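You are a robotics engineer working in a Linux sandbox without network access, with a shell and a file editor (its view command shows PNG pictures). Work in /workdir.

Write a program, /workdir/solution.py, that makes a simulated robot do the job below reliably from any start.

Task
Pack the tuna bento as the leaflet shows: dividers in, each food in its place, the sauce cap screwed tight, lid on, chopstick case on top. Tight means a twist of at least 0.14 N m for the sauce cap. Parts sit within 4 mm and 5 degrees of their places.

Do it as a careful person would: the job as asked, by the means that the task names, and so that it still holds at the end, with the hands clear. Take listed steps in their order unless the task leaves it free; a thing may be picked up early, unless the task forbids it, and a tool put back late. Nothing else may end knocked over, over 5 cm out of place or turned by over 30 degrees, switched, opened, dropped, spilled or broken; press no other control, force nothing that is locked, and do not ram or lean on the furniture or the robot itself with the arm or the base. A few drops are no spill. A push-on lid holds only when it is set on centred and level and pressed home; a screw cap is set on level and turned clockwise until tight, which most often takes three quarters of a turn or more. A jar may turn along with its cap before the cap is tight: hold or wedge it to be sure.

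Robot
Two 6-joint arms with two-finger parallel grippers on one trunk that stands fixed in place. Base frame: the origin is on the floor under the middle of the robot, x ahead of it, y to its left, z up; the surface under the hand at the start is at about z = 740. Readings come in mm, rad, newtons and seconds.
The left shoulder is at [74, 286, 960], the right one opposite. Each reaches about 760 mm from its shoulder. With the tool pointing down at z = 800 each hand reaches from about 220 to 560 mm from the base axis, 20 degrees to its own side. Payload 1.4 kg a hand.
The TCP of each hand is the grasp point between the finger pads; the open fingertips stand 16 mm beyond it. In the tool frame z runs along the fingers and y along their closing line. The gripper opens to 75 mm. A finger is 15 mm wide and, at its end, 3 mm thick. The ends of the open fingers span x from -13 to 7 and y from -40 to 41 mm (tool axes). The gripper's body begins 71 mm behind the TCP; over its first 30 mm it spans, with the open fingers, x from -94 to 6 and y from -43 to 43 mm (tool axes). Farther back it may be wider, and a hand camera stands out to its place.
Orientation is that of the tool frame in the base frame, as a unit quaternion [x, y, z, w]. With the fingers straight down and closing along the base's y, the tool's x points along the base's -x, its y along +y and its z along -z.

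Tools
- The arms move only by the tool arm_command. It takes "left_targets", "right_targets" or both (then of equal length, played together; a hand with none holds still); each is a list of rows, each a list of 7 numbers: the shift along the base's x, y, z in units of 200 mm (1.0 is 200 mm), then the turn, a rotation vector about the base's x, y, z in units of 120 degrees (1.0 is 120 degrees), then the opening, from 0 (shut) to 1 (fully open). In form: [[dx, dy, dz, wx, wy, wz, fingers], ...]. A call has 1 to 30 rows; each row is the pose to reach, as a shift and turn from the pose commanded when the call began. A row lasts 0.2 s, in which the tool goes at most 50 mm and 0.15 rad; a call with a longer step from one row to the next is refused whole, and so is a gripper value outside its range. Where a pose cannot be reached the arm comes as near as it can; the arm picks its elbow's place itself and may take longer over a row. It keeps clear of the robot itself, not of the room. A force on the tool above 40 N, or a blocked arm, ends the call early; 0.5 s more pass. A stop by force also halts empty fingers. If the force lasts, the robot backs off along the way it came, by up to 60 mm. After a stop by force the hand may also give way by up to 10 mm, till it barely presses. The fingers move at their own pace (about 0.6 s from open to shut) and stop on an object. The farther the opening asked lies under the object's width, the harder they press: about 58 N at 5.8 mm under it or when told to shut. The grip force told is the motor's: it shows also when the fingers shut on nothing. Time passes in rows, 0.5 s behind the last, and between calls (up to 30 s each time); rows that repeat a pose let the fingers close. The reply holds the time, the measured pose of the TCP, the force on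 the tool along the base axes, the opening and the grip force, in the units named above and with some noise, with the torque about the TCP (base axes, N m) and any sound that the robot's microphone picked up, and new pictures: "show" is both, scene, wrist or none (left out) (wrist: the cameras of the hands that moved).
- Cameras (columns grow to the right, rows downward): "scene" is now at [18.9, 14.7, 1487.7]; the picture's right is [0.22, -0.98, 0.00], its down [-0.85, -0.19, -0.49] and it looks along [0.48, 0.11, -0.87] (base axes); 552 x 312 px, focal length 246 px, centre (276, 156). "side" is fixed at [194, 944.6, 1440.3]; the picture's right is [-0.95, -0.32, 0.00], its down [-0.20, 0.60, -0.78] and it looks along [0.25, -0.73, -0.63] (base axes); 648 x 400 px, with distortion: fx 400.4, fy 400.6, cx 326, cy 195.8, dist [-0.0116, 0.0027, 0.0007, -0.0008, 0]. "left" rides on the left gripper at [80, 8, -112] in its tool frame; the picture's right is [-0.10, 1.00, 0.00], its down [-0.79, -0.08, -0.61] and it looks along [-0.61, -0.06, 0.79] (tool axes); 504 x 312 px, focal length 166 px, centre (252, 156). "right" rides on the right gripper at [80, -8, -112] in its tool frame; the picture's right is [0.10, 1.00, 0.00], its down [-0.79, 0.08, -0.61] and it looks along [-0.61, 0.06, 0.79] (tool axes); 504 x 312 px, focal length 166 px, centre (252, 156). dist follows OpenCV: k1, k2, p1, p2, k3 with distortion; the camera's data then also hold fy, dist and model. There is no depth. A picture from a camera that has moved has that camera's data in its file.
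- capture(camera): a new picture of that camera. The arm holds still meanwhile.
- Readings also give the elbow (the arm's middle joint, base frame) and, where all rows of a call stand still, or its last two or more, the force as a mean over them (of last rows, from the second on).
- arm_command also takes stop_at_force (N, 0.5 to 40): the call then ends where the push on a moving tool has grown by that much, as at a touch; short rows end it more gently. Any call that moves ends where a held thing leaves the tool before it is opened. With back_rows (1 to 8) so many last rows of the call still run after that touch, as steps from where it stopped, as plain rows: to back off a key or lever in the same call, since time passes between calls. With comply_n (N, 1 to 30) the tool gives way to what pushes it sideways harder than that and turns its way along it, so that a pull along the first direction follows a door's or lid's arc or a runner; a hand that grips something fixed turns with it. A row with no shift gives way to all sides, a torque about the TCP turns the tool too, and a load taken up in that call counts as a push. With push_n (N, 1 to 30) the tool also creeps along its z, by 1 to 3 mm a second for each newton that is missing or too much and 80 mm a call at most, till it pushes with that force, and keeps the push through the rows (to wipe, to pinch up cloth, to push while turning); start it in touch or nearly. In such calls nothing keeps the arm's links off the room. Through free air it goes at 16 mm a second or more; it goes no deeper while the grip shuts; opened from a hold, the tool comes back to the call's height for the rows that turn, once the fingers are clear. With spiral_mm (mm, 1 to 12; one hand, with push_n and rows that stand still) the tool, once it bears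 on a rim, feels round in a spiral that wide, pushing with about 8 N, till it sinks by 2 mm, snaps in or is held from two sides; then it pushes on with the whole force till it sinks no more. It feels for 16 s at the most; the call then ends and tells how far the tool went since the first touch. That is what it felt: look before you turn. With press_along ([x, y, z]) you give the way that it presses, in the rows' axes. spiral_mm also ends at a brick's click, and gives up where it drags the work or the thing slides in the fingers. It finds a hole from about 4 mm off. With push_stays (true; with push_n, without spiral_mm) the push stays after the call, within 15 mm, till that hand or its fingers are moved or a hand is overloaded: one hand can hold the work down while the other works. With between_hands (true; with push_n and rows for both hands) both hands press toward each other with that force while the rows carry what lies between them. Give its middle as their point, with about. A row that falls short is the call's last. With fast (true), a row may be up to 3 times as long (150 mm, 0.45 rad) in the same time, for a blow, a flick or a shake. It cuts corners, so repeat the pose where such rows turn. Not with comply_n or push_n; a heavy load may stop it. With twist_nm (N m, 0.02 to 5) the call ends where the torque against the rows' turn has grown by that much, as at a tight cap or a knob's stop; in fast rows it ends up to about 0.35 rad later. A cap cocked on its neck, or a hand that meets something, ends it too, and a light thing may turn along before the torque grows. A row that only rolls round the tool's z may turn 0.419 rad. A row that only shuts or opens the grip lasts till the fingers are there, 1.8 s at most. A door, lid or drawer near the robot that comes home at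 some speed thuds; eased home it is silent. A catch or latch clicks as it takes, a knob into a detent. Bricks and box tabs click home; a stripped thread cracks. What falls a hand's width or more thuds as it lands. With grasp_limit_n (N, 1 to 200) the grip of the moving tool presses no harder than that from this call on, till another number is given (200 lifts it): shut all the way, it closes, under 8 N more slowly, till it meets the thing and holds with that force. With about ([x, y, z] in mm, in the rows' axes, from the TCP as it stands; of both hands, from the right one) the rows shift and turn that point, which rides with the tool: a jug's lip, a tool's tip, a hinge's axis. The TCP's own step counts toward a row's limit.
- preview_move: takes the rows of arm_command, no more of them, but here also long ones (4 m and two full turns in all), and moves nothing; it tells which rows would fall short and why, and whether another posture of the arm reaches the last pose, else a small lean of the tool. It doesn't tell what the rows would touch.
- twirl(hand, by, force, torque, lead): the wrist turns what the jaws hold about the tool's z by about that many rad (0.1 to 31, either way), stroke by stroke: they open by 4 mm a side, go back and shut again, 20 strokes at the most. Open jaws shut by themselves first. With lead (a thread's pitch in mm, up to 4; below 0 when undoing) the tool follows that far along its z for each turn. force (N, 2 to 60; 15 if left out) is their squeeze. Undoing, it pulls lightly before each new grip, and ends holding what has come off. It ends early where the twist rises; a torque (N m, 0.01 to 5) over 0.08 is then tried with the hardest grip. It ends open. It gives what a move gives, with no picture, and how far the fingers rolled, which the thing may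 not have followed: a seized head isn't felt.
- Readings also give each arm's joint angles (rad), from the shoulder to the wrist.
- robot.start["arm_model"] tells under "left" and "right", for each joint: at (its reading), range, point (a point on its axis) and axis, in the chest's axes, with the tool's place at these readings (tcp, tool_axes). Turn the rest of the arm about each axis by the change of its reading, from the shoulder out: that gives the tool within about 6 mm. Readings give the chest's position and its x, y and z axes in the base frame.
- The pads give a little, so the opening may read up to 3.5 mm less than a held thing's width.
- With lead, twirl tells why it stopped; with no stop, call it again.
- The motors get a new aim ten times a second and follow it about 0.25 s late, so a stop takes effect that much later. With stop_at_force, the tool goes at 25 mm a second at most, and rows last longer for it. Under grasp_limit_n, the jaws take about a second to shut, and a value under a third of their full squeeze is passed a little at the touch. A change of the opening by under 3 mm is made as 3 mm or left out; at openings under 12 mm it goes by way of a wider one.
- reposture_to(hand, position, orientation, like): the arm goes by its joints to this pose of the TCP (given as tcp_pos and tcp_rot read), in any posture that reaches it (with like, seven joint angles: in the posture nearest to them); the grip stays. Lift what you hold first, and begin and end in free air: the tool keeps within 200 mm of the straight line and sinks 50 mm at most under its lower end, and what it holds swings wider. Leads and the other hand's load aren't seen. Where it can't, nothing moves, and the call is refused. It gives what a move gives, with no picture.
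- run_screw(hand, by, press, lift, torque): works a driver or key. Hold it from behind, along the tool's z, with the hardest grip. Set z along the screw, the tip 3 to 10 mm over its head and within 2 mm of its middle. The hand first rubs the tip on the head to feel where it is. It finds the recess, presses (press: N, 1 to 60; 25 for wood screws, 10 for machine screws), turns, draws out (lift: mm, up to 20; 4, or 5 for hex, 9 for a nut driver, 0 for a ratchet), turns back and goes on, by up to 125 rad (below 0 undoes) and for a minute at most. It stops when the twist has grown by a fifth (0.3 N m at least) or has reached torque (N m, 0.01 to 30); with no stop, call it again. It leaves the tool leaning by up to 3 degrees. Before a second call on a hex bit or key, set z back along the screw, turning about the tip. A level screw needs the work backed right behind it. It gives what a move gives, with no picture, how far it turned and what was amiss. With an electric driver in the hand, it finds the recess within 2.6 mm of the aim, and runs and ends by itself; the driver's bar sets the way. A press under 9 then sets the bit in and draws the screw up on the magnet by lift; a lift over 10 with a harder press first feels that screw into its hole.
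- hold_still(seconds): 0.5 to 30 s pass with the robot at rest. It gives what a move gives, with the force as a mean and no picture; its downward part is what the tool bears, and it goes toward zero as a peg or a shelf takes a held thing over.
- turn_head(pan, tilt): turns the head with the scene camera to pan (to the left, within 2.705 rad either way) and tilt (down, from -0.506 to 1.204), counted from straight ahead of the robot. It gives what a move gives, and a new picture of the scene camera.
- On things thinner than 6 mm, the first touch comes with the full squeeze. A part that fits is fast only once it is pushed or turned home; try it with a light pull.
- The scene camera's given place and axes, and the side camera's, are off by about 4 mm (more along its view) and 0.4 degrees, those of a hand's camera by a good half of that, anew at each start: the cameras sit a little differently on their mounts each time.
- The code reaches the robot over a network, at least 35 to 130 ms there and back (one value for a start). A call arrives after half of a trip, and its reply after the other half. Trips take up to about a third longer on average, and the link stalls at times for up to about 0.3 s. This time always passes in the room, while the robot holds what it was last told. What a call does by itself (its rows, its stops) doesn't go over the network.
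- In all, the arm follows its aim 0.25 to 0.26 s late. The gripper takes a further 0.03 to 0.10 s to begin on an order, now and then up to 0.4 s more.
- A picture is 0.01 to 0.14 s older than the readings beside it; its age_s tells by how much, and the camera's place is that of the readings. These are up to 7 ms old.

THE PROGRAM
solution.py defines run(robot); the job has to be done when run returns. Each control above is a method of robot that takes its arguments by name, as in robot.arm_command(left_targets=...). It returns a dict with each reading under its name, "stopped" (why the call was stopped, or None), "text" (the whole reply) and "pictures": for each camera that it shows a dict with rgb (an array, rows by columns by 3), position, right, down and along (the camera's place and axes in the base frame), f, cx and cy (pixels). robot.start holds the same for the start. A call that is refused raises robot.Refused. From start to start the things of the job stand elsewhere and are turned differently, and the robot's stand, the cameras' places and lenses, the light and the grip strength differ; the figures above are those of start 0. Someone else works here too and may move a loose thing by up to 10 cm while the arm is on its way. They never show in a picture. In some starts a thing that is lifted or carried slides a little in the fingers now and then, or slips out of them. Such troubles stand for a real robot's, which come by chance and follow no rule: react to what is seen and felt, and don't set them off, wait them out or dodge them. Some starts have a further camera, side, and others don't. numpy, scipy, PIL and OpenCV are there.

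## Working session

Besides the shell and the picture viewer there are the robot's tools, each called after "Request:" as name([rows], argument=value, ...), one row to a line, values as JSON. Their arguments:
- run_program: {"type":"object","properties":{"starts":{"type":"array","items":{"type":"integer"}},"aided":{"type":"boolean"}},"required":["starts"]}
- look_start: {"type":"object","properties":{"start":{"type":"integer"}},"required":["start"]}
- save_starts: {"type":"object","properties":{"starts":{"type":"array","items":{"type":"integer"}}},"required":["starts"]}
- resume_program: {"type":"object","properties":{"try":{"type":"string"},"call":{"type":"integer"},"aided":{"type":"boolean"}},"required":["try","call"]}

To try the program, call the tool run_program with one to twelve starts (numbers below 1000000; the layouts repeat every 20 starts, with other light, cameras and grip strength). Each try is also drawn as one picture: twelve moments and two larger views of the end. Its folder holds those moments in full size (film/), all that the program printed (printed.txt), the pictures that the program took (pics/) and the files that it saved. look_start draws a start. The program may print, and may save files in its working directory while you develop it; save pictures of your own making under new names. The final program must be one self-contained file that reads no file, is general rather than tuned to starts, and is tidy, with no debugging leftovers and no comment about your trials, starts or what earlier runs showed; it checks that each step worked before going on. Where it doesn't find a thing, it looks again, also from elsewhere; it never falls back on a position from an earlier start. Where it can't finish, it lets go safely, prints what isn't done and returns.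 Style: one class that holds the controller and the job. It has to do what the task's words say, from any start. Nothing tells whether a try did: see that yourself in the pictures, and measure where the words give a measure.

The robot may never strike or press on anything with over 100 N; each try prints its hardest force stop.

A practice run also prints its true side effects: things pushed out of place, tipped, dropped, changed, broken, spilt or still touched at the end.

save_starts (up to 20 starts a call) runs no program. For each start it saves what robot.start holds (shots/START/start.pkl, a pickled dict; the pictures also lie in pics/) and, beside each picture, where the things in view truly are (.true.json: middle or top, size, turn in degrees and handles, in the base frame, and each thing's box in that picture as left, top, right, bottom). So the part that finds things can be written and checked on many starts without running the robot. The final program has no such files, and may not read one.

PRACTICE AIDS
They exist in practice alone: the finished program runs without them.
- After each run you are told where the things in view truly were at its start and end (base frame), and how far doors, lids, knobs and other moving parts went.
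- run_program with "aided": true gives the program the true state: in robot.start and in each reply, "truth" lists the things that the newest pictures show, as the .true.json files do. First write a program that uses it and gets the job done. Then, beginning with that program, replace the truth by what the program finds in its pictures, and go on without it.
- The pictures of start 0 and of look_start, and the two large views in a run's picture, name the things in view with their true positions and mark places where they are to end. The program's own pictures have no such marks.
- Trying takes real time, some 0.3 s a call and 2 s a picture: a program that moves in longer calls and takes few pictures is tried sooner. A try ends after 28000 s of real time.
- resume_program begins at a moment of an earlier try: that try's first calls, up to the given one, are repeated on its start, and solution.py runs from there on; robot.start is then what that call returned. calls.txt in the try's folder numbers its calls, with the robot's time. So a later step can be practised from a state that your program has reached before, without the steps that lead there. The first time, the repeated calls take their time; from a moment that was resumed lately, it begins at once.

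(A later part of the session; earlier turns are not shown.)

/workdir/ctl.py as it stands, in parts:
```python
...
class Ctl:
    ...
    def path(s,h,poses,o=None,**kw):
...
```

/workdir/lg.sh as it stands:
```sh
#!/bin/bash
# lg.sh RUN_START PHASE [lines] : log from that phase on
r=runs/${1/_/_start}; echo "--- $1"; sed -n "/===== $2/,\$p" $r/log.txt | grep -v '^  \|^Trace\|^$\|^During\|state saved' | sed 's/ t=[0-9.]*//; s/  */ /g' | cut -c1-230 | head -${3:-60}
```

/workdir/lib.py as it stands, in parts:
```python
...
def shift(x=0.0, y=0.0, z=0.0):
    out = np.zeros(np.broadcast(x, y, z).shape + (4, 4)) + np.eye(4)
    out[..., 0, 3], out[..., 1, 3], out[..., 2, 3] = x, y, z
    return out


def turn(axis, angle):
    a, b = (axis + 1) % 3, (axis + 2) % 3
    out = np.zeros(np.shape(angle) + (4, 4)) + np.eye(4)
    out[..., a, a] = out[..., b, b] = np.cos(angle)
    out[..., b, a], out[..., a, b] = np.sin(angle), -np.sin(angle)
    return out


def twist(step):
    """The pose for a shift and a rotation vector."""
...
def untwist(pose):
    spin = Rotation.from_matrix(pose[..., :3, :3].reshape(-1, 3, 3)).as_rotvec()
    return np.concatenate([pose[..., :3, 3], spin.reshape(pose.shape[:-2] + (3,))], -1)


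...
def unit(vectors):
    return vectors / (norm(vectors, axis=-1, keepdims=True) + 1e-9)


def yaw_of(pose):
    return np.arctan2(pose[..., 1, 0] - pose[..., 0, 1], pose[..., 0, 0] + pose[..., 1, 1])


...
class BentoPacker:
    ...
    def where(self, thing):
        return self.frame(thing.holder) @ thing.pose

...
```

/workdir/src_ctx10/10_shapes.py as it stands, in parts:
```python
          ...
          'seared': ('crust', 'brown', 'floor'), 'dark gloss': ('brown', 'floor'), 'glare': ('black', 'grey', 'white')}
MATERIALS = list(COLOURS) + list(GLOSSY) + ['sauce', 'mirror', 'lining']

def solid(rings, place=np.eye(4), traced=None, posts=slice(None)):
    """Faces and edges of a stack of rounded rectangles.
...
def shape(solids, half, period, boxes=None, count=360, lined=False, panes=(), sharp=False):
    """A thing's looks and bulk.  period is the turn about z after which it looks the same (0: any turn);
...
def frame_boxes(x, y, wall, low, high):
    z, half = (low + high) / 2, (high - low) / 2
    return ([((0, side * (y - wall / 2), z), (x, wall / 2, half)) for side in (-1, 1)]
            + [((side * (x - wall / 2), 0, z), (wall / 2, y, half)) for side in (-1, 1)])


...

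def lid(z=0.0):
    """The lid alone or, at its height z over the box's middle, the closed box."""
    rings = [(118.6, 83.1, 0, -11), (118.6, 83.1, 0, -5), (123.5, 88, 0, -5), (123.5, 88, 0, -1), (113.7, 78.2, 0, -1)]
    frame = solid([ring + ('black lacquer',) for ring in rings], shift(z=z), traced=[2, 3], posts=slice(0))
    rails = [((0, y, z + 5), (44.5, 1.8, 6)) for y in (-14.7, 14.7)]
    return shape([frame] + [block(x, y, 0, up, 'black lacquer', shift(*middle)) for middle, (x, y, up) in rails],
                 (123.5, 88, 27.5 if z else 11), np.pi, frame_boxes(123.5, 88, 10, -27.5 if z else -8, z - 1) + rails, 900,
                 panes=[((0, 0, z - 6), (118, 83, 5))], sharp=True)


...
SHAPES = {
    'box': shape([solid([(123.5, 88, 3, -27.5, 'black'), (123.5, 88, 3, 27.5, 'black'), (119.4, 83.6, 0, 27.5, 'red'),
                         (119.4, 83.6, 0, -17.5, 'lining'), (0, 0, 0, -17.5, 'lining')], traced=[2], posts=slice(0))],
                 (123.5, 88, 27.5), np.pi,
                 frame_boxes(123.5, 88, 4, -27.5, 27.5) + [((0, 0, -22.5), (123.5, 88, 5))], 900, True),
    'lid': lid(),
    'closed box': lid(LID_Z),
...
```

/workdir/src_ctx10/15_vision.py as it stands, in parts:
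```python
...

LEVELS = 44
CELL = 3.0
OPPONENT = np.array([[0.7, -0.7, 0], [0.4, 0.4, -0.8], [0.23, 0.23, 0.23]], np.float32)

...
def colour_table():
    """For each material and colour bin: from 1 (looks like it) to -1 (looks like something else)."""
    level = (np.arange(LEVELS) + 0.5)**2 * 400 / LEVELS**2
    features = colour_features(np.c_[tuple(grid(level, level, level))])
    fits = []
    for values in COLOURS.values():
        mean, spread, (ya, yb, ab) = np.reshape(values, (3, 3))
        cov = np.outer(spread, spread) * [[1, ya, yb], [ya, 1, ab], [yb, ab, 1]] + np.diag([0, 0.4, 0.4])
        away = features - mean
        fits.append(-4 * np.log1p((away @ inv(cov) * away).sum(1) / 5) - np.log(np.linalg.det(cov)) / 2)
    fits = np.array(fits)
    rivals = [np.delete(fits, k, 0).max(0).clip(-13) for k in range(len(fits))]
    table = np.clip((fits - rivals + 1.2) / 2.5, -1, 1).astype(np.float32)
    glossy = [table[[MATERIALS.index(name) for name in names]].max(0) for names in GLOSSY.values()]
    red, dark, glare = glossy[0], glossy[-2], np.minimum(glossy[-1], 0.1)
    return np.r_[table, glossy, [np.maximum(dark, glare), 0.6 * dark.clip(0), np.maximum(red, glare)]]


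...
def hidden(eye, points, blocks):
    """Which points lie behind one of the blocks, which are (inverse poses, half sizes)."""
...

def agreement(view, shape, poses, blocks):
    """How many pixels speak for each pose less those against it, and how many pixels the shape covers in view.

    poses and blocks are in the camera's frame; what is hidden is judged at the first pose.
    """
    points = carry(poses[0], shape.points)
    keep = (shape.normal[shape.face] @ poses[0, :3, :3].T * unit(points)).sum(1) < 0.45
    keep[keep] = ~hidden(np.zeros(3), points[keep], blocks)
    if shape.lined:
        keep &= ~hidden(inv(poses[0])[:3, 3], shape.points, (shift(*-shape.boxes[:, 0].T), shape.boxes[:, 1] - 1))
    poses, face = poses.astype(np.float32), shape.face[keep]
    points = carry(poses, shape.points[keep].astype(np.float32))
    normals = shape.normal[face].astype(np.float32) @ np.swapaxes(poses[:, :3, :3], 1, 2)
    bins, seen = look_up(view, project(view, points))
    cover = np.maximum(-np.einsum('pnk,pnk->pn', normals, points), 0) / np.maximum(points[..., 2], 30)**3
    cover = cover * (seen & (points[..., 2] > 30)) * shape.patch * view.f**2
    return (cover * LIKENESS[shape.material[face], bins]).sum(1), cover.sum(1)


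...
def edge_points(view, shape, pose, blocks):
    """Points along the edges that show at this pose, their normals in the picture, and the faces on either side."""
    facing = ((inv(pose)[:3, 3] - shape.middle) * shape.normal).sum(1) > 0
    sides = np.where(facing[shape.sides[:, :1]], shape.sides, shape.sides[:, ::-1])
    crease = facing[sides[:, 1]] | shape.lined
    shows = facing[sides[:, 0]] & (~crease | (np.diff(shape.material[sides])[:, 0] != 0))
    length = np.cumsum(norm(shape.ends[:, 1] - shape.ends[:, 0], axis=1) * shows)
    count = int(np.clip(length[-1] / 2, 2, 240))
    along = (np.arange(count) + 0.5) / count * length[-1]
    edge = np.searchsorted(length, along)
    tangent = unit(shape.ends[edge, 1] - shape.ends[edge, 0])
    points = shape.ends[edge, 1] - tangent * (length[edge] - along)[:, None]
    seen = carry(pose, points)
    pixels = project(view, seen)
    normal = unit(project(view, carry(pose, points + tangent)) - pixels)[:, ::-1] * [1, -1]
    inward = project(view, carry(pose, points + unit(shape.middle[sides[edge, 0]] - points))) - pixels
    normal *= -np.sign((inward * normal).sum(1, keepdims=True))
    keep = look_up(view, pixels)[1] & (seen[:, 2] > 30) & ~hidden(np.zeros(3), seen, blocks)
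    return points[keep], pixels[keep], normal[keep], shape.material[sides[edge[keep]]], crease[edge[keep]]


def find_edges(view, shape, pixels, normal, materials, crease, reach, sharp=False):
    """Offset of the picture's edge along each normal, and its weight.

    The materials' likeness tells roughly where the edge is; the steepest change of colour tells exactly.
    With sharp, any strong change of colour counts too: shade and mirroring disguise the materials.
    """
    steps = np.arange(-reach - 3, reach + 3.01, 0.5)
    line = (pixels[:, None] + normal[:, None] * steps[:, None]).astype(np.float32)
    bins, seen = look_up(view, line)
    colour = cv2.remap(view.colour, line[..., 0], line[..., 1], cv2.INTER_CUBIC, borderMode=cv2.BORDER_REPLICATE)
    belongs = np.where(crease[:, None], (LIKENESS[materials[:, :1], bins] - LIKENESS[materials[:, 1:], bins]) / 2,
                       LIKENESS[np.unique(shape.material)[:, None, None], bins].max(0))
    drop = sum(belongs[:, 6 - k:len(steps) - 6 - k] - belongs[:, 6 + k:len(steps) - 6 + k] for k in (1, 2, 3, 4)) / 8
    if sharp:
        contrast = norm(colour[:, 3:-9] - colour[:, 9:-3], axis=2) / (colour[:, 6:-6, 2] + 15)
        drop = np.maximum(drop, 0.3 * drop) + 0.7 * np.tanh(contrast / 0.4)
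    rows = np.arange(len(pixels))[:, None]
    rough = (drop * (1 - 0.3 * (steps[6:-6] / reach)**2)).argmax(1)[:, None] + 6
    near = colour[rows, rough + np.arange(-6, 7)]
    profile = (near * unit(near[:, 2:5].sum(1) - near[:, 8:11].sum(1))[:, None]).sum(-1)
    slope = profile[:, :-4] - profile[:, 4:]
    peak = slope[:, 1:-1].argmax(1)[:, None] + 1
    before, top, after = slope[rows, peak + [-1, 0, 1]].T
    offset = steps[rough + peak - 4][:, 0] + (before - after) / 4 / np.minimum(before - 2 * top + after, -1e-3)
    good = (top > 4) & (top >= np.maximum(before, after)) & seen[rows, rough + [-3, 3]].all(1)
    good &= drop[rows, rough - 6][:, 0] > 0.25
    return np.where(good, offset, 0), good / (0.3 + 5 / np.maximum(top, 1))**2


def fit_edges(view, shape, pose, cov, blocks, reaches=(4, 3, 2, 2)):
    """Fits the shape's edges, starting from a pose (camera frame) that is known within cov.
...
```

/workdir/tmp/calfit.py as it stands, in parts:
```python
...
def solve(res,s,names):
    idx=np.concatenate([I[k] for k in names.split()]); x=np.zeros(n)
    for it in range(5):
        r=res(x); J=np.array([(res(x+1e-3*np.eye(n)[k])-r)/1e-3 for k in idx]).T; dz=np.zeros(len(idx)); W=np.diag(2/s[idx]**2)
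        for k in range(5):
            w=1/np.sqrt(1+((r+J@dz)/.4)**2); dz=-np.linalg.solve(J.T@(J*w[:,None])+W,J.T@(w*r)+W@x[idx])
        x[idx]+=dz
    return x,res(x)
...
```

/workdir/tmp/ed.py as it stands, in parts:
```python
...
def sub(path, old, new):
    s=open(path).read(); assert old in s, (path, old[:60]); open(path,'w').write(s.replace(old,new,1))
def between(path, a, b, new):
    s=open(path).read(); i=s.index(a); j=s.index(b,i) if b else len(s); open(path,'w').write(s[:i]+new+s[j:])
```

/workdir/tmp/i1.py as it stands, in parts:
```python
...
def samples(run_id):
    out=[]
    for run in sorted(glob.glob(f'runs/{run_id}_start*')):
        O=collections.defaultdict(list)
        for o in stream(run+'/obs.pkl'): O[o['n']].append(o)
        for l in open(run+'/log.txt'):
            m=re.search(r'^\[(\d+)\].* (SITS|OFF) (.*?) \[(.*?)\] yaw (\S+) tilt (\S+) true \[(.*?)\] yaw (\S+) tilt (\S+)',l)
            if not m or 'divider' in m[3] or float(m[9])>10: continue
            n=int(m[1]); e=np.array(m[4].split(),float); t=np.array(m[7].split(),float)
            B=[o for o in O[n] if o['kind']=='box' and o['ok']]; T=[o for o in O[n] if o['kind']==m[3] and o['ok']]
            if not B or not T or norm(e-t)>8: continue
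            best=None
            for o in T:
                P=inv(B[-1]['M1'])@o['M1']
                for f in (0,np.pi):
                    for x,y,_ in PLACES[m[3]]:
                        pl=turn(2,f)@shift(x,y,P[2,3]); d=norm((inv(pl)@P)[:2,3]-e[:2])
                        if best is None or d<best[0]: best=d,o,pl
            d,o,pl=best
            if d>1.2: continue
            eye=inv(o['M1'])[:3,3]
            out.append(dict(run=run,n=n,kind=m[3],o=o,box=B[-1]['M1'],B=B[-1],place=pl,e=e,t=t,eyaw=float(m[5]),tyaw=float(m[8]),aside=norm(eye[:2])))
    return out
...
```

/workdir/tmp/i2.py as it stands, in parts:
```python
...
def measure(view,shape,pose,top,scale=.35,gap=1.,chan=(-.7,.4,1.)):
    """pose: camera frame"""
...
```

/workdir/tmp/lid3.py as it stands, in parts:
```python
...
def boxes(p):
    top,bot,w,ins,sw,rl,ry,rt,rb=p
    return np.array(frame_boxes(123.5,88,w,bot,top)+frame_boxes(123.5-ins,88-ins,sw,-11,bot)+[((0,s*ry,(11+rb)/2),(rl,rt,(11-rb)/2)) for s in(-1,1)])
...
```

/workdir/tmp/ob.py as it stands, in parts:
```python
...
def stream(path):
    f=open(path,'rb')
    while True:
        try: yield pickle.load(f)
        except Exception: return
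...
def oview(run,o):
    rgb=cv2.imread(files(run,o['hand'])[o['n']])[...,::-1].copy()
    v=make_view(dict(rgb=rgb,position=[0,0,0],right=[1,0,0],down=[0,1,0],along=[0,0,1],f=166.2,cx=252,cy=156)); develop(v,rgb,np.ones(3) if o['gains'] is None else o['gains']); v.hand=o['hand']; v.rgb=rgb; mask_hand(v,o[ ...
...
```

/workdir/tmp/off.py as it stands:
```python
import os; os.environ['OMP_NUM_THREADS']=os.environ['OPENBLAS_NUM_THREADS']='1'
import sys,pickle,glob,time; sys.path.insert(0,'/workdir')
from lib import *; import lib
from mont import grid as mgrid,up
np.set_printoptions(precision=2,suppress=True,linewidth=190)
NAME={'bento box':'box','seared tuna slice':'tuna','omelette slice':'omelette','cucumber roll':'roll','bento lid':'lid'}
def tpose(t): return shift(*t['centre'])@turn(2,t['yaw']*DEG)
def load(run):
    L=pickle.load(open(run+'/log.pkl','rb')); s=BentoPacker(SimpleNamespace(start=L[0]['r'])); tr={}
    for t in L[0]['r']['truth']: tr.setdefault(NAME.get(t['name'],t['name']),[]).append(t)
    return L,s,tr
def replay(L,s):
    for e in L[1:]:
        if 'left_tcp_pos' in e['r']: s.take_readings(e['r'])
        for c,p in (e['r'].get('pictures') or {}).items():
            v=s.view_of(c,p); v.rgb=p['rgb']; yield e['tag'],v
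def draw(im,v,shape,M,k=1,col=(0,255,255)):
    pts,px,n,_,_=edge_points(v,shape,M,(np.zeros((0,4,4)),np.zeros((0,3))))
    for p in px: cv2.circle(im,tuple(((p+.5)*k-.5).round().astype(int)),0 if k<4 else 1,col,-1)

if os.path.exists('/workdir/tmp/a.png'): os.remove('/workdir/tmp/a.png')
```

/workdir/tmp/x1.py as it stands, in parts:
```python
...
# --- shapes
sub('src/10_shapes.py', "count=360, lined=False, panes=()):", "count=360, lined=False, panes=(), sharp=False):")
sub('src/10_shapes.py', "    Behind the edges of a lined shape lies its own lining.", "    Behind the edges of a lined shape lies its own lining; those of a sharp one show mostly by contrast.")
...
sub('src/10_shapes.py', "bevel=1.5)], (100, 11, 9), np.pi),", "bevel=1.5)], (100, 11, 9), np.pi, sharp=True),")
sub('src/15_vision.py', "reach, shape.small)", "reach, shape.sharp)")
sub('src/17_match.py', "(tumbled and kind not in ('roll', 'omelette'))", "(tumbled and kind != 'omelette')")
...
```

```bash
cd /workdir && cat > tmp/e1.py <<'EOF'
from ed import *
sub('src/10_shapes.py',"['sauce', 'mirror', 'lining']","['sauce', 'mirror', 'lining', 'ridge']")
sub('src/15_vision.py',"np.maximum(red, glare)]]","*[np.maximum(red, glare)] * 2]]")
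between('src/10_shapes.py',"    'box': shape([solid","    'lid': lid(),","""    'box': open_box(),
    'divided box': open_box((117.5, 2.5, 0), (2.5, 82, -40.2), (2.5, 82, 40.2)),
""")
sub('src/10_shapes.py',"def lid(z=0.0):",'''def open_box(*dividers):
    """The box, with the tops of the dividers (half x, half y, x) that stand in it."""
    rings = [(123.5, 88, 3, -27.5, 'black'), (123.5, 88, 3, 27.5, 'black'), (119.4, 83.6, 0, 27.5, 'red'),
             (119.4, 83.6, 0, -17.5, 'lining'), (0, 0, 0, -17.5, 'lining')]
    ridges = [solid([(x, y, 0, 16, 'lining'), (x, y, 0, 16.5, 'ridge'), (0, 0, 0, 16.5, 'ridge')], shift(at), posts=slice(0))
              for x, y, at in dividers]
    return shape([solid(rings, traced=[2], posts=slice(0))] + ridges, (123.5, 88, 27.5), np.pi,
                 frame_boxes(123.5, 88, 4, -27.5, 27.5) + [((0, 0, -22.5), (123.5, 88, 5))], 900, True)


def lid(z=0.0):''')
sub('src/15_vision.py',"""    if shape.lined:
        keep &= ~hidden(inv(poses[0])[:3, 3], shape.points, (shift(*-shape.boxes[:, 0].T), shape.boxes[:, 1] - 1))
""","""    keep &= ~behind_wall(shape, poses[0], shape.points)
""")
sub('src/15_vision.py',"def agreement(",'''def behind_wall(shape, pose, points):
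    """Which of a lined shape's points its own walls hide."""
    walls = shape.boxes[:None if shape.lined else 0]
    return hidden(inv(pose)[:3, 3], points, (shift(*-walls[:, 0].T), walls[:, 1] - 1))


def agreement(''')
sub('src/15_vision.py',"""~hidden(np.zeros(3), seen, blocks)
    return points[keep]""","""~hidden(np.zeros(3), seen, blocks)
    keep &= ~behind_wall(shape, pose, points)
    return points[keep]""")
sub('src/15_vision.py',"""    rows = np.arange(len(pixels))[:, None]
""","""    ridge = (materials == MATERIALS.index('ridge')) @ [1, -1]
    light = np.log(colour[..., 2].clip(0) + 15) * ridge[:, None]
    drop = np.where(ridge[:, None], np.tanh((light[:, 3:-9] - light[:, 9:-3]) / RK), drop)
    rows = np.arange(len(pixels))[:, None]
""")
sub('src/15_vision.py',"""    profile = (near * unit(near[:, 2:5].sum(1) - near[:, 8:11].sum(1))[:, None]).sum(-1)
""","""    change = near[:, 2:5].sum(1) - near[:, 8:11].sum(1)
    if shape.lined and RIM:
        change = np.where(ridge[:, None], ridge[:, None] * [0, 0.5, 1], RIM)
    profile = (near * unit(change)[:, None]).sum(-1)
""")
sub('src/15_vision.py',"LEVELS = 44\n","LEVELS = 44\nRK, RIM = 0.4, [-1, 0, 0.1]\n")
EOF
cd tmp && python e1.py && cd .. && ./build.sh lib && cat > tmp/i6.py <<'EOF'
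from i2 import *
import lib
D=[]
for s in S:
    if s['aside']>15: continue
    v=oview(s['run'],s['o']); g=cv2.GaussianBlur(v.rgb.astype(np.float32),(0,0),.5); sh=SHAPES[s['kind']]; v.green=g[...,1].copy()
    M,sc,ins=measure(v,sh,s['o']['M1'],sh.half[2]*(.3 if 'rice' in s['kind'] else 1),1.2,1); D.append((s,v,M))
def trial(name,kind,**kw):
    for k,x in kw.items(): setattr(lib,k,x)
    R=[]
    for s,v,M in D:
        B=s['B']; seen,info,found=fit_edges(v,SHAPES[kind],B['M0'],4*B['cov'],B['blocks'],(8,5,3,2,2))
        noise=np.diag(np.square([.15]*3+[.2/123]*3)); t=np.linalg.solve(np.eye(6)+info@(B['cov']+noise),info); P=B['M0']@twist(B['cov']@t@untwist(inv(B['M0'])@seen))
        d=inv(s['place'])@inv(P)@M; R.append(np.r_[d[:2,3]-s['t'][:2],found,(inv(turn(2,yaw_of(s['place'])))@s['place'])[0,3]])
    R=np.array(R); print(name.ljust(20),'mean',R[:,:2].mean(0).round(2).tolist(),'sd',R[:,:2].std(0).round(2).tolist(),'max',abs(R[:,:2]).max(0),'found %.2f %.2f'%(R[:,2].mean(),R[:,2].min()),'slope %.1f'%(100*np.polyfit(R[:,3],R[:,0],1)[0])); return R
if __name__=='__main__':
    trial('old','box',RIM=None); trial('red','box',RIM=[-1,0,0]); trial('red2','box',RIM=[-1,0,.15]); trial('red3','box',RIM=[-1,0.3,0])
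    trial('div old','divided box',RIM=None)
    for rk in (.2,.4,.8): R=trial(f'div {rk}','divided box',RIM=[-1,0,.1],RK=rk)
EOF
python tmp/i6.py
```

```text
old                  mean [-0.2, -0.05] sd [1.5, 0.67] max [3.6 1.9] found 0.81 0.56 slope 1.5
red                  mean [-0.09, -0.14] sd [0.88, 0.63] max [2.5 1.9] found 0.91 0.77 slope 0.7
red2                 mean [-0.12, -0.05] sd [0.98, 0.66] max [2.5 1.8] found 0.92 0.80 slope 1.0
red3                 mean [-0.06, -0.14] sd [0.89, 0.64] max [2.4 1.9] found 0.91 0.77 slope 0.8
div old              mean [0.17, -0.04] sd [1.2, 0.71] max [3.5 2.2] found 0.81 0.60 slope 1.5
div 0.2              mean [0.24, -0.07] sd [0.95, 0.65] max [2.3 2.1] found 0.85 0.69 slope 1.0
div 0.4              mean [0.24, -0.07] sd [0.94, 0.65] max [2.3 2.1] found 0.84 0.67 slope 1.0
div 0.8              mean [0.24, -0.07] sd [0.95, 0.65] max [2.4 2.1] found 0.81 0.61 slope 1.0
```

```bash
cd /workdir && cat > tmp/i7.py <<'EOF'
from i6 import *
def bx(ix,iy,iz=27.5):
    rings = [(123.5, 88, 3, -27.5, 'black'), (123.5, 88, 3, iz, 'black'), (ix, iy, 0, iz, 'red'), (ix, iy, 0, -17.5, 'lining'), (0, 0, 0, -17.5, 'lining')]
    return shape([solid(rings, traced=[2], posts=slice(0))], (123.5, 88, 27.5), np.pi, frame_boxes(123.5, 88, 4, -27.5, 27.5) + [((0, 0, -22.5), (123.5, 88, 5))], 900, True)
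for ix,iy,iz in ((119.4,83.6,27.5),(118.8,83.6,27.5),(118.2,83.6,27.5),(119.4,84,27.5),(119,83.5,27.5),(118.5,83,27.5),(119,83.5,26),(119,83.5,29)):
    SHAPES['b']=bx(ix,iy,iz); R=trial(f'{ix} {iy} {iz}','b',RIM=[-1,0,0])
SHAPES['b']=bx(119,83.5); R=trial('','b')
K=np.array([s['kind'] for s,_,_ in D]); N=np.array([s['run'][-1] for s,_,_ in D])
for k in set(K): print(k,R[K==k,:2].mean(0),R[K==k,:2].std(0))
for k in sorted(set(N)): print(k,R[N==k,:2].mean(0),R[N==k,:2].std(0))
EOF
python tmp/i7.py
```

```text
119.4 83.6 27.5      mean [-0.09, -0.14] sd [0.88, 0.63] max [2.5 1.9] found 0.91 0.77 slope 0.7
118.8 83.6 27.5      mean [-0.02, -0.14] sd [0.7, 0.62] max [1.9 1.9] found 0.92 0.76 slope 0.2
118.2 83.6 27.5      mean [0.06, -0.15] sd [0.86, 0.61] max [2.1 1.9] found 0.91 0.75 slope -0.4
119.4 84 27.5        mean [-0.03, -0.09] sd [0.77, 0.65] max [2.  1.8] found 0.91 0.79 slope 0.6
119 83.5 27.5        mean [-0.05, -0.15] sd [0.75, 0.62] max [2.3 1.9] found 0.92 0.77 slope 0.4
118.5 83 27.5        mean [-0.06, -0.21] sd [0.75, 0.6] max [2.4 2. ] found 0.92 0.77 slope 0.1
119 83.5 26          mean [-0.05, -0.06] sd [0.77, 0.66] max [2.2 1.9] found 0.91 0.77 slope 0.5
119 83.5 29          mean [-0.06, -0.24] sd [0.74, 0.61] max [2.2 2. ] found 0.91 0.77 slope 0.3
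                     mean [-0.05, -0.15] sd [0.75, 0.62] max [2.3 1.9] found 0.92 0.77 slope 0.4
omelette [ 0.1 -0.4] [0.4 0.6]
bean cup [-0.  -0.3] [0.8 0.4]
roll [-0.6 -0.7] [0.6 0.7]
ginger cup [ 0.3 -0.3] [0.7 0.7]
tuna [0.1 0.1] [0.7 0.5]
rice ball [-0.6 -0. ] [0.8 0.7]
0 [ 0.1 -0.1] [0.3 0.6]
1 [-0.  -0.4] [0.7 0.6]
2 [-0.8 -0. ] [0.7 0.4]
3 [-0.3 -0.1] [0.7 0.7]
5 [ 0.4 -0.3] [1.  0.4]
7 [0.3 0. ] [0.6 0.7]
```

```bash
cd /workdir && sed -i 's/(119.4, 83.6, 0, 27.5/(118.9, 83.5, 0, 27.5/; s/(119.4, 83.6, 0, -17.5/(118.9, 83.5, 0, -17.5/' src/10_shapes.py && sed -i 's/RK, RIM = 0.4, \[-1, 0, 0.1\]/RK, RIM = 0.4, [-1, 0, 0]/' src/15_vision.py && ./build.sh lib && cat > tmp/i8.py <<'EOF'
from ob import *
for run in sorted(glob.glob('runs/031_start*')):
    O=[o for o in stream(run+'/obs.pkl') if o['kind']=='box']
    for o in O:
        if o['ok'] and o['stats'][1]>.42: continue
        v=oview(run,o); out=[]
        for kind,rim in (('box',None),('box',[-1,0,0]),('divided box',[-1,0,0])):
            lib.RIM=rim; seen,info,found=fit_edges(v,SHAPES[kind],o['M0'],4*o['cov'],o['blocks'],(8,5,3,2,2)); out.append(found)
        n=len(edge_points(v,SHAPES['box'],o['M0'],o['blocks'])[0])
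        print(run[-6:],o['n'],o['hand'],'ok' if o['ok'] else 'FAIL',np.array(o['stats']),n,np.array(out),'sd',np.sqrt(np.diag(o['cov'])[:2]).round(1))
EOF
python tmp/i8.py | head -90
```

```text
start0 580 left ok [0.2  0.41] 91 [0.4  0.62 0.7 ] sd [0.7 1. ]
start0 582 left FAIL [0.19 0.43] 87 [0.53 0.66 0.66] sd [0.6 0.8]
start0 604 left FAIL [0.2  0.45] 90 [0.47 0.66 0.64] sd [0.5 0.8]
start0 659 left ok [0.29 0.41] 111 [0.34 0.72 0.66] sd [1.1 1.4]
start0 1256 left ok [-0.17  0.38] 118 [0.35 0.36 0.6 ] sd [1.4 1.7]
start0 1258 left ok [-0.15  0.36] 135 [0.37 0.41 0.63] sd [1.2 1.4]
start0 1264 left ok [-0.17  0.36] 133 [0.32 0.44 0.58] sd [0.9 1.1]
start1 837 left FAIL [0.12 0.46] 114 [0.45 0.72 0.86] sd [1.4 1.8]
start1 839 left FAIL [0.15 0.45] 105 [0.56 0.65 0.83] sd [0.9 1.3]
start1 844 left FAIL [0.07 0.45] 109 [0.47 0.7  0.49] sd [1.3 1.2]
start1 847 left FAIL [0.12 0.49] 108 [0.48 0.73 0.8 ] sd [1.1 0.9]
start1 852 left FAIL [0.11 0.41] 109 [0.48 0.75 0.82] sd [1.3 1.3]
start1 853 left FAIL [0.15 0.43] 109 [0.46 0.72 0.82] sd [5.2 0.6]
start1 853 left FAIL [0.16 0.45] 109 [0.48 0.74 0.82] sd [7.2 5. ]
start2 156 left FAIL [0.16 0.13] 193 [0.16 0.17 0.07] sd [2.  2.2]
start2 156 left FAIL [0.55 0.68] 193 [0.18 0.17 0.08] sd [5.4 5.5]
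start2 705 left FAIL [0.2  0.49] 101 [0.42 0.65 0.65] sd [1.2 1.6]
start3 881 left FAIL [0.17 0.52] 96 [0.51 0.73 0.69] sd [0.8 1. ]
start3 1179 left FAIL [-0.11  0.5 ] 94 [0.5  0.56 0.59] sd [0.6 0.8]
start3 1179 left FAIL [-0.1   0.53] 94 [0.47 0.56 0.61] sd [5.  5.1]
start3 1496 left FAIL [-0.47  0.07] 115 [0.08 0.11 0.51] sd [1.4 1.8]
start3 1496 left FAIL [-0.44  0.07] 115 [0.07 0.1  0.51] sd [5.2 5.3]
start3 1538 left FAIL [-0.53  0.08] 112 [0.08 0.17 0.46] sd [1.7 2. ]
start3 1538 left FAIL [-0.49  0.11] 112 [0.08 0.12 0.53] sd [5.3 5.4]
start3 1576 left FAIL [-0.49  0.12] 113 [0.13 0.18 0.56] sd [1.6 1.9]
start3 1576 left FAIL [-0.45  0.11] 113 [0.11 0.15 0.57] sd [5.2 5.4]
start6 9 left FAIL [-0.09  0.91] 226 [0.93 0.91 0.53] sd [5.5 6.6]
start6 11 left FAIL [0.19 0.93] 239 [0.94 0.97 0.34] sd [5.4 6.2]
start6 13 left FAIL [0.34 0.68] 240 [0.53 0.73 0.22] sd [7.  5.8]
start6 15 left FAIL [0.3  0.97] 234 [0.97 0.98 0.4 ] sd [6.1 8. ]
start6 19 left FAIL [0.49 0.79] 232 [0.79 0.77 0.34] sd [3.8 4.3]
start6 21 left FAIL [-0.03  0.89] 233 [0.9  0.94 0.43] sd [3.9 3.1]
start6 23 left FAIL [0.45 0.79] 240 [0.41 0.8  0.16] sd [3.7 4.6]
start6 25 left FAIL [0.49 0.81] 240 [0.43 0.87 0.17] sd [3.5 4.2]
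start6 27 left FAIL [0.63 0.88] 203 [0.41 0.89 0.15] sd [3.6 4.3]
start6 29 left FAIL [0.44 0.93] 222 [0.88 0.93 0.22] sd [3.9 4.7]
start6 31 left FAIL [0.34 0.81] 217 [0.54 0.84 0.15] sd [3.9 4.8]
start6 33 left FAIL [0.56 0.76] 240 [0.76 0.76 0.36] sd [4.  4.6]
start7 986 left FAIL [0.14 0.4 ] 118 [0.42 0.53 0.68] sd [1.3 1.6]
start7 986 left FAIL [0.22 0.35] 118 [0.3  0.53 0.68] sd [5.2 5.2]
start7 994 left FAIL [0.16 0.38] 118 [0.39 0.52 0.65] sd [1.4 1.7]
start7 994 left FAIL [0.22 0.37] 118 [0.3  0.5  0.67] sd [5.2 5.3]
start7 1003 left FAIL [0.17 0.41] 117 [0.41 0.55 0.7 ] sd [1.6 1.8]
start7 1003 left FAIL [0.17 0.45] 117 [0.41 0.56 0.69] sd [5.3 5.3]
```

```bash
cd /workdir && grep -H "\(SITS\|OFF\).* tilt \([4-9]\|[1-9][0-9]\+\)$" runs/031_start*/log.txt | sed 's/runs.031_//; s/.log.txt//' | cut -c1-140; ./lg.sh 031_2 rice 70; ./lg.sh 031_6 survey 40
```

```text
start0:[472] t=844 SITS omelette [ 1.4  0.6 -0. ] yaw 0.3 tilt 0.0 true [-2.  0.  2.] yaw -74 tilt 90
start0:[515] t=922 SITS omelette [-0.9 -0.4 -0.1] yaw 0.4 tilt 1.2 true [-2.  0.  2.] yaw -84 tilt 90
start0:[608] t=1021 OFF omelette [-1.5 -1.3  0.1] yaw 1.5 tilt 4.5 true [-2.  0.  2.] yaw -84 tilt 90
start0:[643] t=1063 SITS omelette [ 1.4  0.7 -0.1] yaw -0.3 tilt 0.1 true [-1.  0.  2.] yaw -84 tilt 90
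start0:[674] t=1099 SITS omelette [-0.6 -0.2  0.2] yaw -0.8 tilt 1.4 true [-1.  0.  2.] yaw -84 tilt 90
start0:[1244] t=1988 SITS omelette [0.5 0.1 0.2] yaw -0.7 tilt 1.6 true [-1.  0.  2.] yaw -56 tilt 90
--- 031_2
[664] ===== rice
[664] PICK rice ball right [ 493.2 -108.6 764.5] tilt 0 tool tilt 0 askew 0 open 51/31 cost 0.2/0.3 -> [339.9 14.8 764.5] yaw 90 tilt 0
[677] grasp miss [-0.8 -0.4 0.8 0.3 -0.4 0.4] width 29.4 force 7.4
[686] PICK rice ball left [341. 16.5 764.5] tilt 0 tool tilt 0 askew 0 open 68/48 cost 0.2/1.2 -> [468.6 401.2 774.7] yaw 90 tilt 0
[702] grasp miss [-0.2 0.4 0.6 -0.3 -0.1 0.3] width 45.5 force 7.3
[705] see box FAILED 0.20 0.49
[722] release [ 0.3 0.8 1.5 0.3 0.4 -0. ] width 45.5
[726] OFF rice ball [ 1.4 -2.5 -0.1] yaw 0.3 tilt 0.1 true [ 3. -3. 0.] yaw 0 tilt 0
[726] PICK rice ball left [465.9 397.4 774.7] tilt 0 tool tilt 0 askew 0 open 56/48 cost 1.4/2.0 -> [468.4 398.8 774.8] yaw 90 tilt 0
[744] grasp miss [-0. -0.1 -1.3 -0.2 -0. 0.2] width 46.9 force 1.8
placing the rice ball: the rice ball does not get down to its place
[780] setback 1
[781] arm_command {'stopped': 'stopped in row 4 (left hand): the held thing left the tool; the commanded pose is now the measured one'}
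[787] look for rice ball [475.4 399.1 764.5] 30 from 781 ok 1.18 1.17 1.11 tilt 0
[787] OFF rice ball [-2.8 2. -0.1] yaw 0.0 tilt 0.1 true [-0. 3. 0.] yaw 0 tilt 0
[787] PICK rice ball left [470.9 401.3 774.7] tilt 0 tool tilt 0 askew 0 open 56/48 cost 4.4/4.4 -> [339.9 14.8 764.5] yaw -180 tilt 0
[806] grasp miss [ 0.3 2.9 -0.6 -0.6 0.1 0.1] width 45.8 force 4.6
[816] PICK rice ball left [261. 399.4 764.5] tilt 0 tool tilt 8 askew 0 open 51/31 cost 1.7/1.7 -> [339.9 14.8 764.5] yaw 130 tilt 0
[827] GAUGE 29.7 [0]
[827] grasp miss [-0.6 0.3 -1.4 -0.3 -0.5 -0.3] width 29.7 force 4.5
[836] PICK rice ball left [261.1 398.9 764.5] tilt 0 tool tilt 8 askew 0 open 68/48 cost 1.5/2.1 -> [468.9 398.9 774.9] yaw 90 tilt 0
[843] grasp miss [ 1.2 -0.4 0.6 -0.1 0.2 -0.1] width 46.5 force 3.5
[846] arm_command {'stopped': 'stopped in row 11 (left hand): the held thing left the tool; the commanded pose is now the measured one'}
placing the rice ball: the rice ball slipped out of the fingers
[848] setback 2
[852] see rice ball box FAILED 0.52 0.78
[852] look for rice ball [469.1 395.3 764.5] 30 from 848 ok 1.08 0.98 0.29 tilt 0
[852] OFF rice ball [ 8.8 -1.4 -0.1] yaw -0.7 tilt 0.1 true [10. -0. 0.] yaw -1 tilt 0
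[852] PICK rice ball left [467.7 390.1 774.9] tilt 0 tool tilt 0 askew 0 open 39/31 cost 2.3/2.3 -> [339.9 14.8 764.5] yaw 90 tilt 0
[859] GAUGE 29.7 [0]
[859] grasp miss [ 0.4 -1.2 1.4 -0. 0.3 0.3] width 29.7 force 4.8
[868] PICK rice ball left [337. 13. 764.5] tilt 0 tool tilt 0 askew 0 open 68/48 cost 0.2/1.1 -> [469.1 399. 775. ] yaw -90 tilt 0
[875] grasp miss [ 0.8 -0.3 1.2 0.1 0.2 0.1] width 46.5 force 3.9
[885] release [-0.2 1. 3.2 0.2 -0. -0.2] width 46.5
[889] SITS rice ball [ 1.1 0. -0. ] yaw -0.2 tilt 0.1 true [ 4. -0. 0.] yaw 0 tilt 0
[889] PICK rice ball right [ 577.6 -254.1 753.9] tilt 0 tool tilt 0 askew 0 open 39/31 cost 1.6/1.8 -> [339.9 14.8 764.5] yaw 90 tilt 0
placing the rice ball: the fingers do not get round the rice ball
[928] setback 3
RuntimeError: the fingers do not get round the rice ball
KeyError: 'too many setbacks'
--- 031_6
[0] ===== survey
[9] see box FAILED -0.09 0.91
[11] see box FAILED 0.19 0.93
[13] see box FAILED 0.34 0.68
[15] see box FAILED 0.30 0.97
[19] see box FAILED 0.49 0.79
[21] see box FAILED -0.03 0.89
[23] see box FAILED 0.45 0.79
[25] see box FAILED 0.49 0.81
[27] see box FAILED 0.63 0.88
[29] see box FAILED 0.44 0.93
[31] see box FAILED 0.34 0.81
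[33] see box FAILED 0.56 0.76
RuntimeError: the left hand does not see the box where it is expected
```

```bash
cd /workdir && cat tmp/c1.py | head -20; python - <<'EOF'
import sys; sys.path.insert(0,'tmp')
from ob import *
for run,a,b in (('runs/031_start2',743,781),('runs/031_start2',842,846),('runs/031_start7',512,518),('runs/031_start7',656,662)):
    print(run)
    for n,name,kw,r in stream(run+'/calls.pkl'):
        if a<=n<=b and name!='capture':
            h='right' if 'right_targets' in kw else 'left'
            print(n,name[:7],h[0],len(kw.get(h+'_targets',[])),r['t'],r[h+'_tcp_pos'],r[h+'_width'],r[h+'_grip_force'],r[h+'_ft_force'],(r.get('stopped') or '')[:40])
EOF
```

```text
"""c1.py RUN_S FROM TO [hand]: list calls"""
from ob import *
np.set_printoptions(precision=1); h=(sys.argv[4:] or ['left'])[0]
for n,name,kw,r in stream('runs/'+sys.argv[1].replace('_','_start')+'/calls.pkl'):
    if int(sys.argv[2])<=n<=int(sys.argv[3]) and name!='capture': print(n,name[:3],[k[0]+str(len(kw[k])) for k in kw if 'targets' in k],np.array(r[h+'_tcp_pos']),'F',np.array(r[h+'_ft_force']),'T',np.round(r[h+'_torque'],2).tolist(),'w',r[h+'_width'],'q6 %.2f'%r[h+'_joint angles'][6])
runs/031_start2
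744 arm_com l 3 1191.7 [465.8, 402.1, 782.7] 46.9 1.8 [0.0, 0.4, 2.4] 
745 arm_com l 7 1193.6 [466.0, 402.2, 836.9] 46.9 1.6 [-1.3, 0.6, -3.4] 
746 arm_com l 5 1195.3 [468.6, 400.5, 843.1] 46.9 2.7 [-0.2, 0.9, -3.9] 
748 arm_com l 5 1197.0 [469.5, 401.2, 822.4] 46.9 1.9 [0.5, 0.0, 1.7] 
750 arm_com l 3 1198.3 [468.1, 401.7, 821.6] 46.9 2.2 [-2.3, -0.2, 1.5] 
751 arm_com l 1 1199.1 [467.7, 401.4, 821.5] 46.9 1.7 [-1.5, -0.2, 0.8] 
753 arm_com l 7 1201.2 [469.1, 402.1, 797.9] 44.8 6.6 [1.6, -0.1, 7.7] 
755 arm_com l 4 1202.7 [468.6, 404.5, 797.6] 44.8 6.3 [-1.7, -2.5, 9.5] 
757 arm_com l 3 1204.0 [468.3, 405.0, 797.4] 44.8 6.3 [-4.3, -3.8, 10.0] 
758 arm_com l 3 1205.2 [468.3, 405.3, 797.0] 44.4 6.0 [-5.4, -3.2, 14.5] 
759 arm_com l 3 1206.4 [468.6, 404.7, 796.7] 44.4 5.7 [-2.6, -2.0, 14.0] 
760 arm_com l 3 1207.6 [468.8, 404.8, 796.6] 44.4 6.0 [-5.0, -1.9, 14.5] 
761 arm_com l 3 1208.8 [468.8, 405.0, 796.7] 44.4 5.2 [-2.4, -1.8, 14.4] 
762 arm_com l 3 1210.0 [468.9, 405.1, 796.7] 44.4 5.8 [-3.6, -1.9, 14.2] 
763 arm_com l 1 1210.8 [469.3, 405.2, 798.3] 44.8 6.6 [-5.3, -1.7, 4.1] 
765 arm_com l 3 1212.0 [469.2, 405.6, 797.9] 44.8 6.3 [-3.9, -0.9, 8.2] 
766 arm_com l 3 1213.2 [469.3, 405.3, 797.3] 44.4 5.6 [-4.7, -2.3, 10.7] 
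767 arm_com l 3 1214.4 [469.6, 405.4, 797.1] 44.4 6.1 [-7.8, -1.9, 13.1] 
768 arm_com l 3 1215.6 [469.8, 405.3, 796.7] 44.4 5.6 [-7.2, -2.5, 12.6] 
769 arm_com l 3 1216.8 [469.9, 405.4, 796.8] 44.4 6.0 [-5.8, -1.8, 13.0] 
770 arm_com l 3 1218.0 [470.0, 405.4, 796.8] 44.4 5.2 [-6.1, -1.4, 11.5] 
771 arm_com l 1 1218.8 [470.5, 405.8, 798.3] 44.4 5.8 [-2.1, -0.5, 6.1] 
773 arm_com l 3 1220.0 [470.4, 405.7, 797.8] 44.8 6.3 [-5.6, -1.8, 8.5] 
774 arm_com l 3 1221.3 [470.6, 405.8, 797.1] 44.4 5.5 [-6.6, -1.3, 10.7] 
775 arm_com l 3 1222.5 [470.7, 406.0, 796.9] 44.4 5.3 [-8.2, -1.1, 12.4] 
776 arm_com l 3 1223.7 [471.0, 406.1, 796.9] 44.4 5.1 [-5.0, -1.7, 12.4] 
777 arm_com l 3 1224.8 [471.0, 405.9, 796.7] 44.4 5.7 [-4.7, -1.9, 12.1] 
778 arm_com l 3 1226.0 [471.2, 405.9, 796.7] 44.4 5.5 [-5.1, -0.8, 12.9] 
779 arm_com l 1 1226.8 [471.6, 406.5, 798.2] 44.4 6.1 [-0.3, -0.9, 7.0] 
781 arm_com l 7 1229.2 [474.7, 405.6, 842.3] 18.5 0.0 [0.2, -0.5, -0.1] stopped in row 4 (left hand): the held t
runs/031_start2
843 arm_com l 3 1334.4 [258.9, 398.5, 776.7] 46.5 3.5 [0.1, 0.1, 3.6] 
844 arm_com l 7 1336.4 [260.5, 398.6, 831.5] 46.5 3.9 [-0.5, -1.2, -3.9] 
845 arm_com l 30 1343.1 [425.5, 413.6, 845.7] 46.5 3.7 [-6.1, -0.6, -0.3] 
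846 arm_com l 11 1346.1 [468.2, 397.7, 845.1] 28.0 0.1 [-0.5, -0.3, 0.3] stopped in row 11 (left hand): the held 
runs/031_start7
512 arm_com l 6 808.0 [371.1, -0.7, 799.3] 63.0 0.1 [-0.5, -0.5, 2.6] 
514 arm_com l 5 809.7 [370.8, -2.3, 778.5] 63.0 0.1 [0.3, -0.5, 2.9] 
516 arm_com l 3 812.4 [370.6, -1.8, 777.1] 40.0 5.6 [0.4, -0.7, 3.8] 
517 arm_com l 8 814.6 [369.8, 0.7, 831.3] 40.0 5.4 [0.1, -0.9, -3.4] 
518 arm_com l 28 817.2 [427.5, 81.4, 849.9] 18.7 0.0 [-0.1, 0.2, 0.1] stopped in row 7 (left hand): the held t
runs/031_start7
656 arm_com r 3 1010.8 [631.7, 10.1, 770.6] 69.0 0.0 [1.0, 0.3, 2.6] 
657 arm_com r 3 1011.9 [632.2, 9.4, 770.2] 69.0 0.2 [-3.7, -1.9, 2.4] 
658 arm_com r 3 1013.1 [632.9, 10.2, 770.9] 69.0 0.2 [-0.6, -0.7, 2.4] 
660 arm_com r 3 1016.0 [632.9, 10.0, 770.6] 47.3 2.7 [-3.3, -0.8, 3.8] 
661 arm_com r 8 1018.2 [632.1, 9.0, 821.6] 47.3 2.4 [1.2, -1.1, -3.3] 
662 arm_com r 26 1020.6 [591.8, 26.6, 833.0] 24.0 0.0 [-0.6, 0.5, -0.2] stopped in row 5 (right hand): the held 
```

```bash
cd /workdir && cat tmp/v2.py && python tmp/v2.py 031_2 739 757 left
```

```text
"""v2.py RUN FROM TO [cam] -> all pictures of that call range"""
from ob import *
run=rundir(sys.argv[1].replace('_','_start')) if not os.path.exists('runs/'+sys.argv[1].replace('_','_start')) else 'runs/'+sys.argv[1].replace('_','_start'); ims=[]
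for cam in sys.argv[4:] or ['left']:
    for n,f in sorted(files(run,cam).items()):
        if int(sys.argv[2])<=n<=int(sys.argv[3]): im=cv2.imread(f)[...,::-1].copy(); cv2.putText(im,str(n),(3,14),0,.5,(255,255,0),1); ims.append(im)
mgrid(ims[:12],min(3,len(ims)))
```

View /workdir/tmp/a.png

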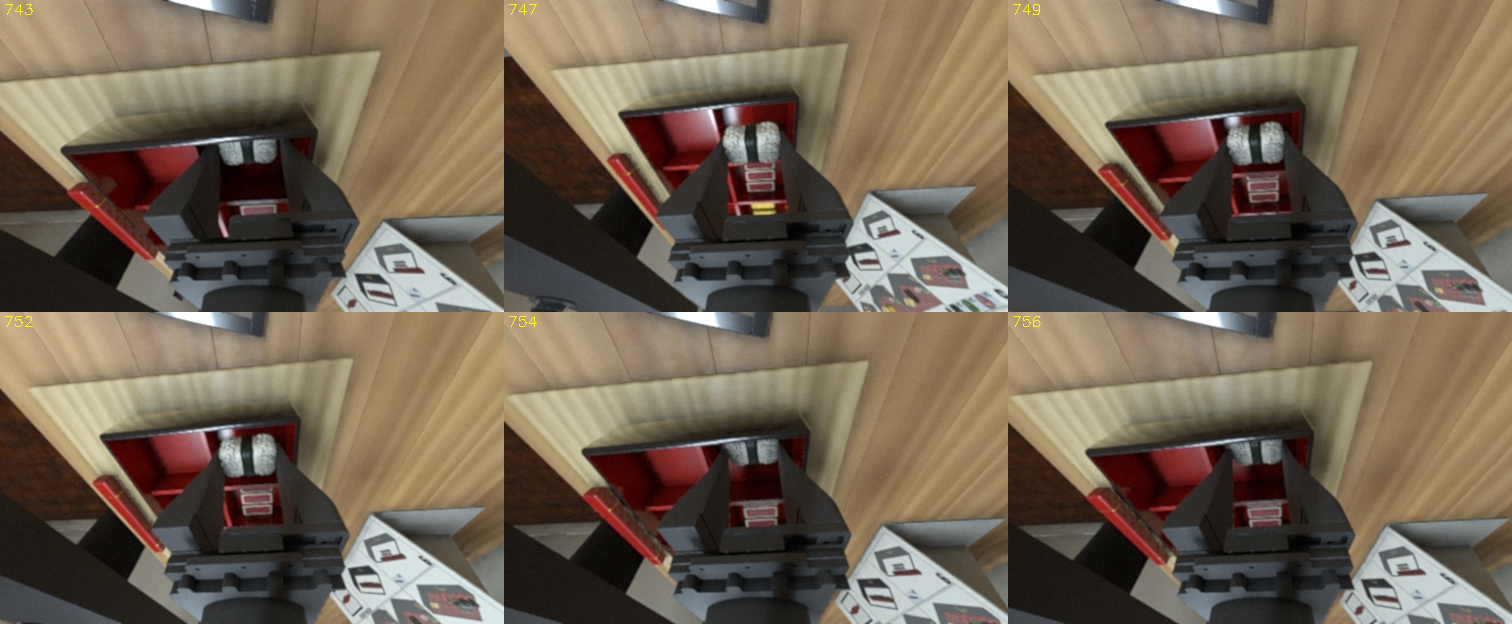

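```bash
cd /workdir && cat > tmp/g1.py <<'EOF'
from ob import *
import collections
R=collections.defaultdict(list)
for run in sorted(glob.glob(f'runs/{sys.argv[1]}_start*')):
    prev=None; pend=None
    for n,name,kw,r in stream(run+'/calls.pkl'):
        if pend and name=='arm_command': R[run[-2:]].append(pend[1]+(r[pend[0]+'_grip_force'],)); pend=None
        if kw.get('grasp_limit_n',99)<8:
            h='right' if 'right_targets' in kw else 'left'; pend=h,(h[0],prev[h+'_width']-r[h+'_width'],r[h+'_width'],r[h+'_grip_force'])
        if 'left_width' in r: prev=r
for k,v in R.items(): print(k,' '.join(f'{a}{b:.0f}/{c:.0f}:{(d+e)/2:.1f}' for a,b,c,d,e in sorted(v,key=lambda x:x[1])))
EOF
python tmp/g1.py 031; grep -il "broken\|dent" runs/031_start*/*.txt | head; ls runs/031_start2 | head -30
```

```text
t0 l11/46:5.3 l11/39:3.6 l11/38:4.5 l13/38:7.2 l13/38:7.8 l14/34:7.3 l16/39:6.7 l20/34:7.3 l20/29:8.2 r20/21:2.0 l21/33:2.8 l21/42:5.7 r21/47:3.5 l22/43:2.5 l22/47:3.0 l22/28:2.1 r22/42:7.2 l22/42:7.2 l22/38:7.4 l22/46:6.8 r23/46:6.2 r23/18:5.8 r23/40:6.2 r23/33:8.1 l23/45:7.3 l24/27:5.2 r24/29:2.5 l24/39:6.1 r24/39:7.3 r25/38:6.7 l26/25:12.4
t1 r9/30:5.2 l11/42:6.3 l17/42:6.6 l20/43:3.2 l20/43:2.8 l20/34:6.3 l20/34:3.2 r21/22:2.5 l21/29:7.4 r21/21:6.2 l21/47:3.8 l22/41:3.9 l22/46:4.5 l23/41:6.9 l23/40:6.5 r23/40:6.8 r25/26:6.1 l25/26:5.4 l26/26:6.7
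t2 l8/30:4.9 l8/41:2.2 l9/47:1.7 l10/43:2.1 l11/46:4.8 l14/43:3.2 l18/41:12.7 r20/25:7.2 l20/30:4.5 r20/29:7.6 r21/24:7.5 l21/42:5.8 l21/42:6.2 l21/46:4.2 l21/41:3.7 l21/46:3.7 l22/42:8.1 r22/42:7.3 r23/42:6.2 l23/40:5.8 l23/46:7.5
t3 l9/42:3.0 l9/42:6.0 l9/42:3.9 l9/42:4.0 r12/29:6.0 l14/42:2.9 l14/42:2.3 l16/33:6.8 r20/30:4.4 r20/25:5.2 l20/47:3.5 r21/22:2.3 r21/24:7.2 l21/47:2.6 l22/42:3.3 l22/33:3.5 l22/46:6.3 l22/34:6.0 l23/40:5.9 l23/28:6.4 l24/41:7.0 r24/18:12.8 l24/39:6.5 l24/28:2.5 l26/38:12.3 l27/26:4.8
t5 r8/34:6.2 l9/42:2.1 l11/42:5.8 l11/40:6.3 l17/40:7.2 r21/30:2.4 r21/41:6.8 r21/21:6.7 l21/42:6.2 r21/43:4.0 l22/43:2.5 l22/47:2.2 r22/25:3.4 l22/41:2.3 l23/40:6.0 l23/41:4.2 l23/41:4.0 l23/46:7.4 l24/40:2.7 l24/40:6.2 l24/40:7.0 l24/40:6.7
t7 l10/42:2.2 l10/46:6.6 l12/39:5.6 l16/40:2.9 l16/32:7.3 r20/34:6.2 r20/25:6.0 l20/28:4.4 l20/46:6.7 l20/34:3.0 r21/21:2.3 l21/41:2.7 l21/47:2.5 l21/42:5.9 l21/47:3.1 r21/32:3.4 l21/47:3.8 r21/25:3.1 r22/47:2.5 l22/39:7.3 r23/46:6.2 l23/40:5.5 r23/46:6.5 l23/28:6.2 l23/32:3.5 l24/40:13.4 l24/32:6.4 l24/41:7.1 l25/26:7.7
box.stamp
box.state
calls.pkl
calls.txt
dividers.stamp
dividers.state
fan.stamp
fan.state
film
film.png
log.txt
obs.pkl
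omelette.stamp
omelette.state
pics
printed.txt
solution.py
survey.stamp
survey.state
tuna.stamp
tuna.state
```

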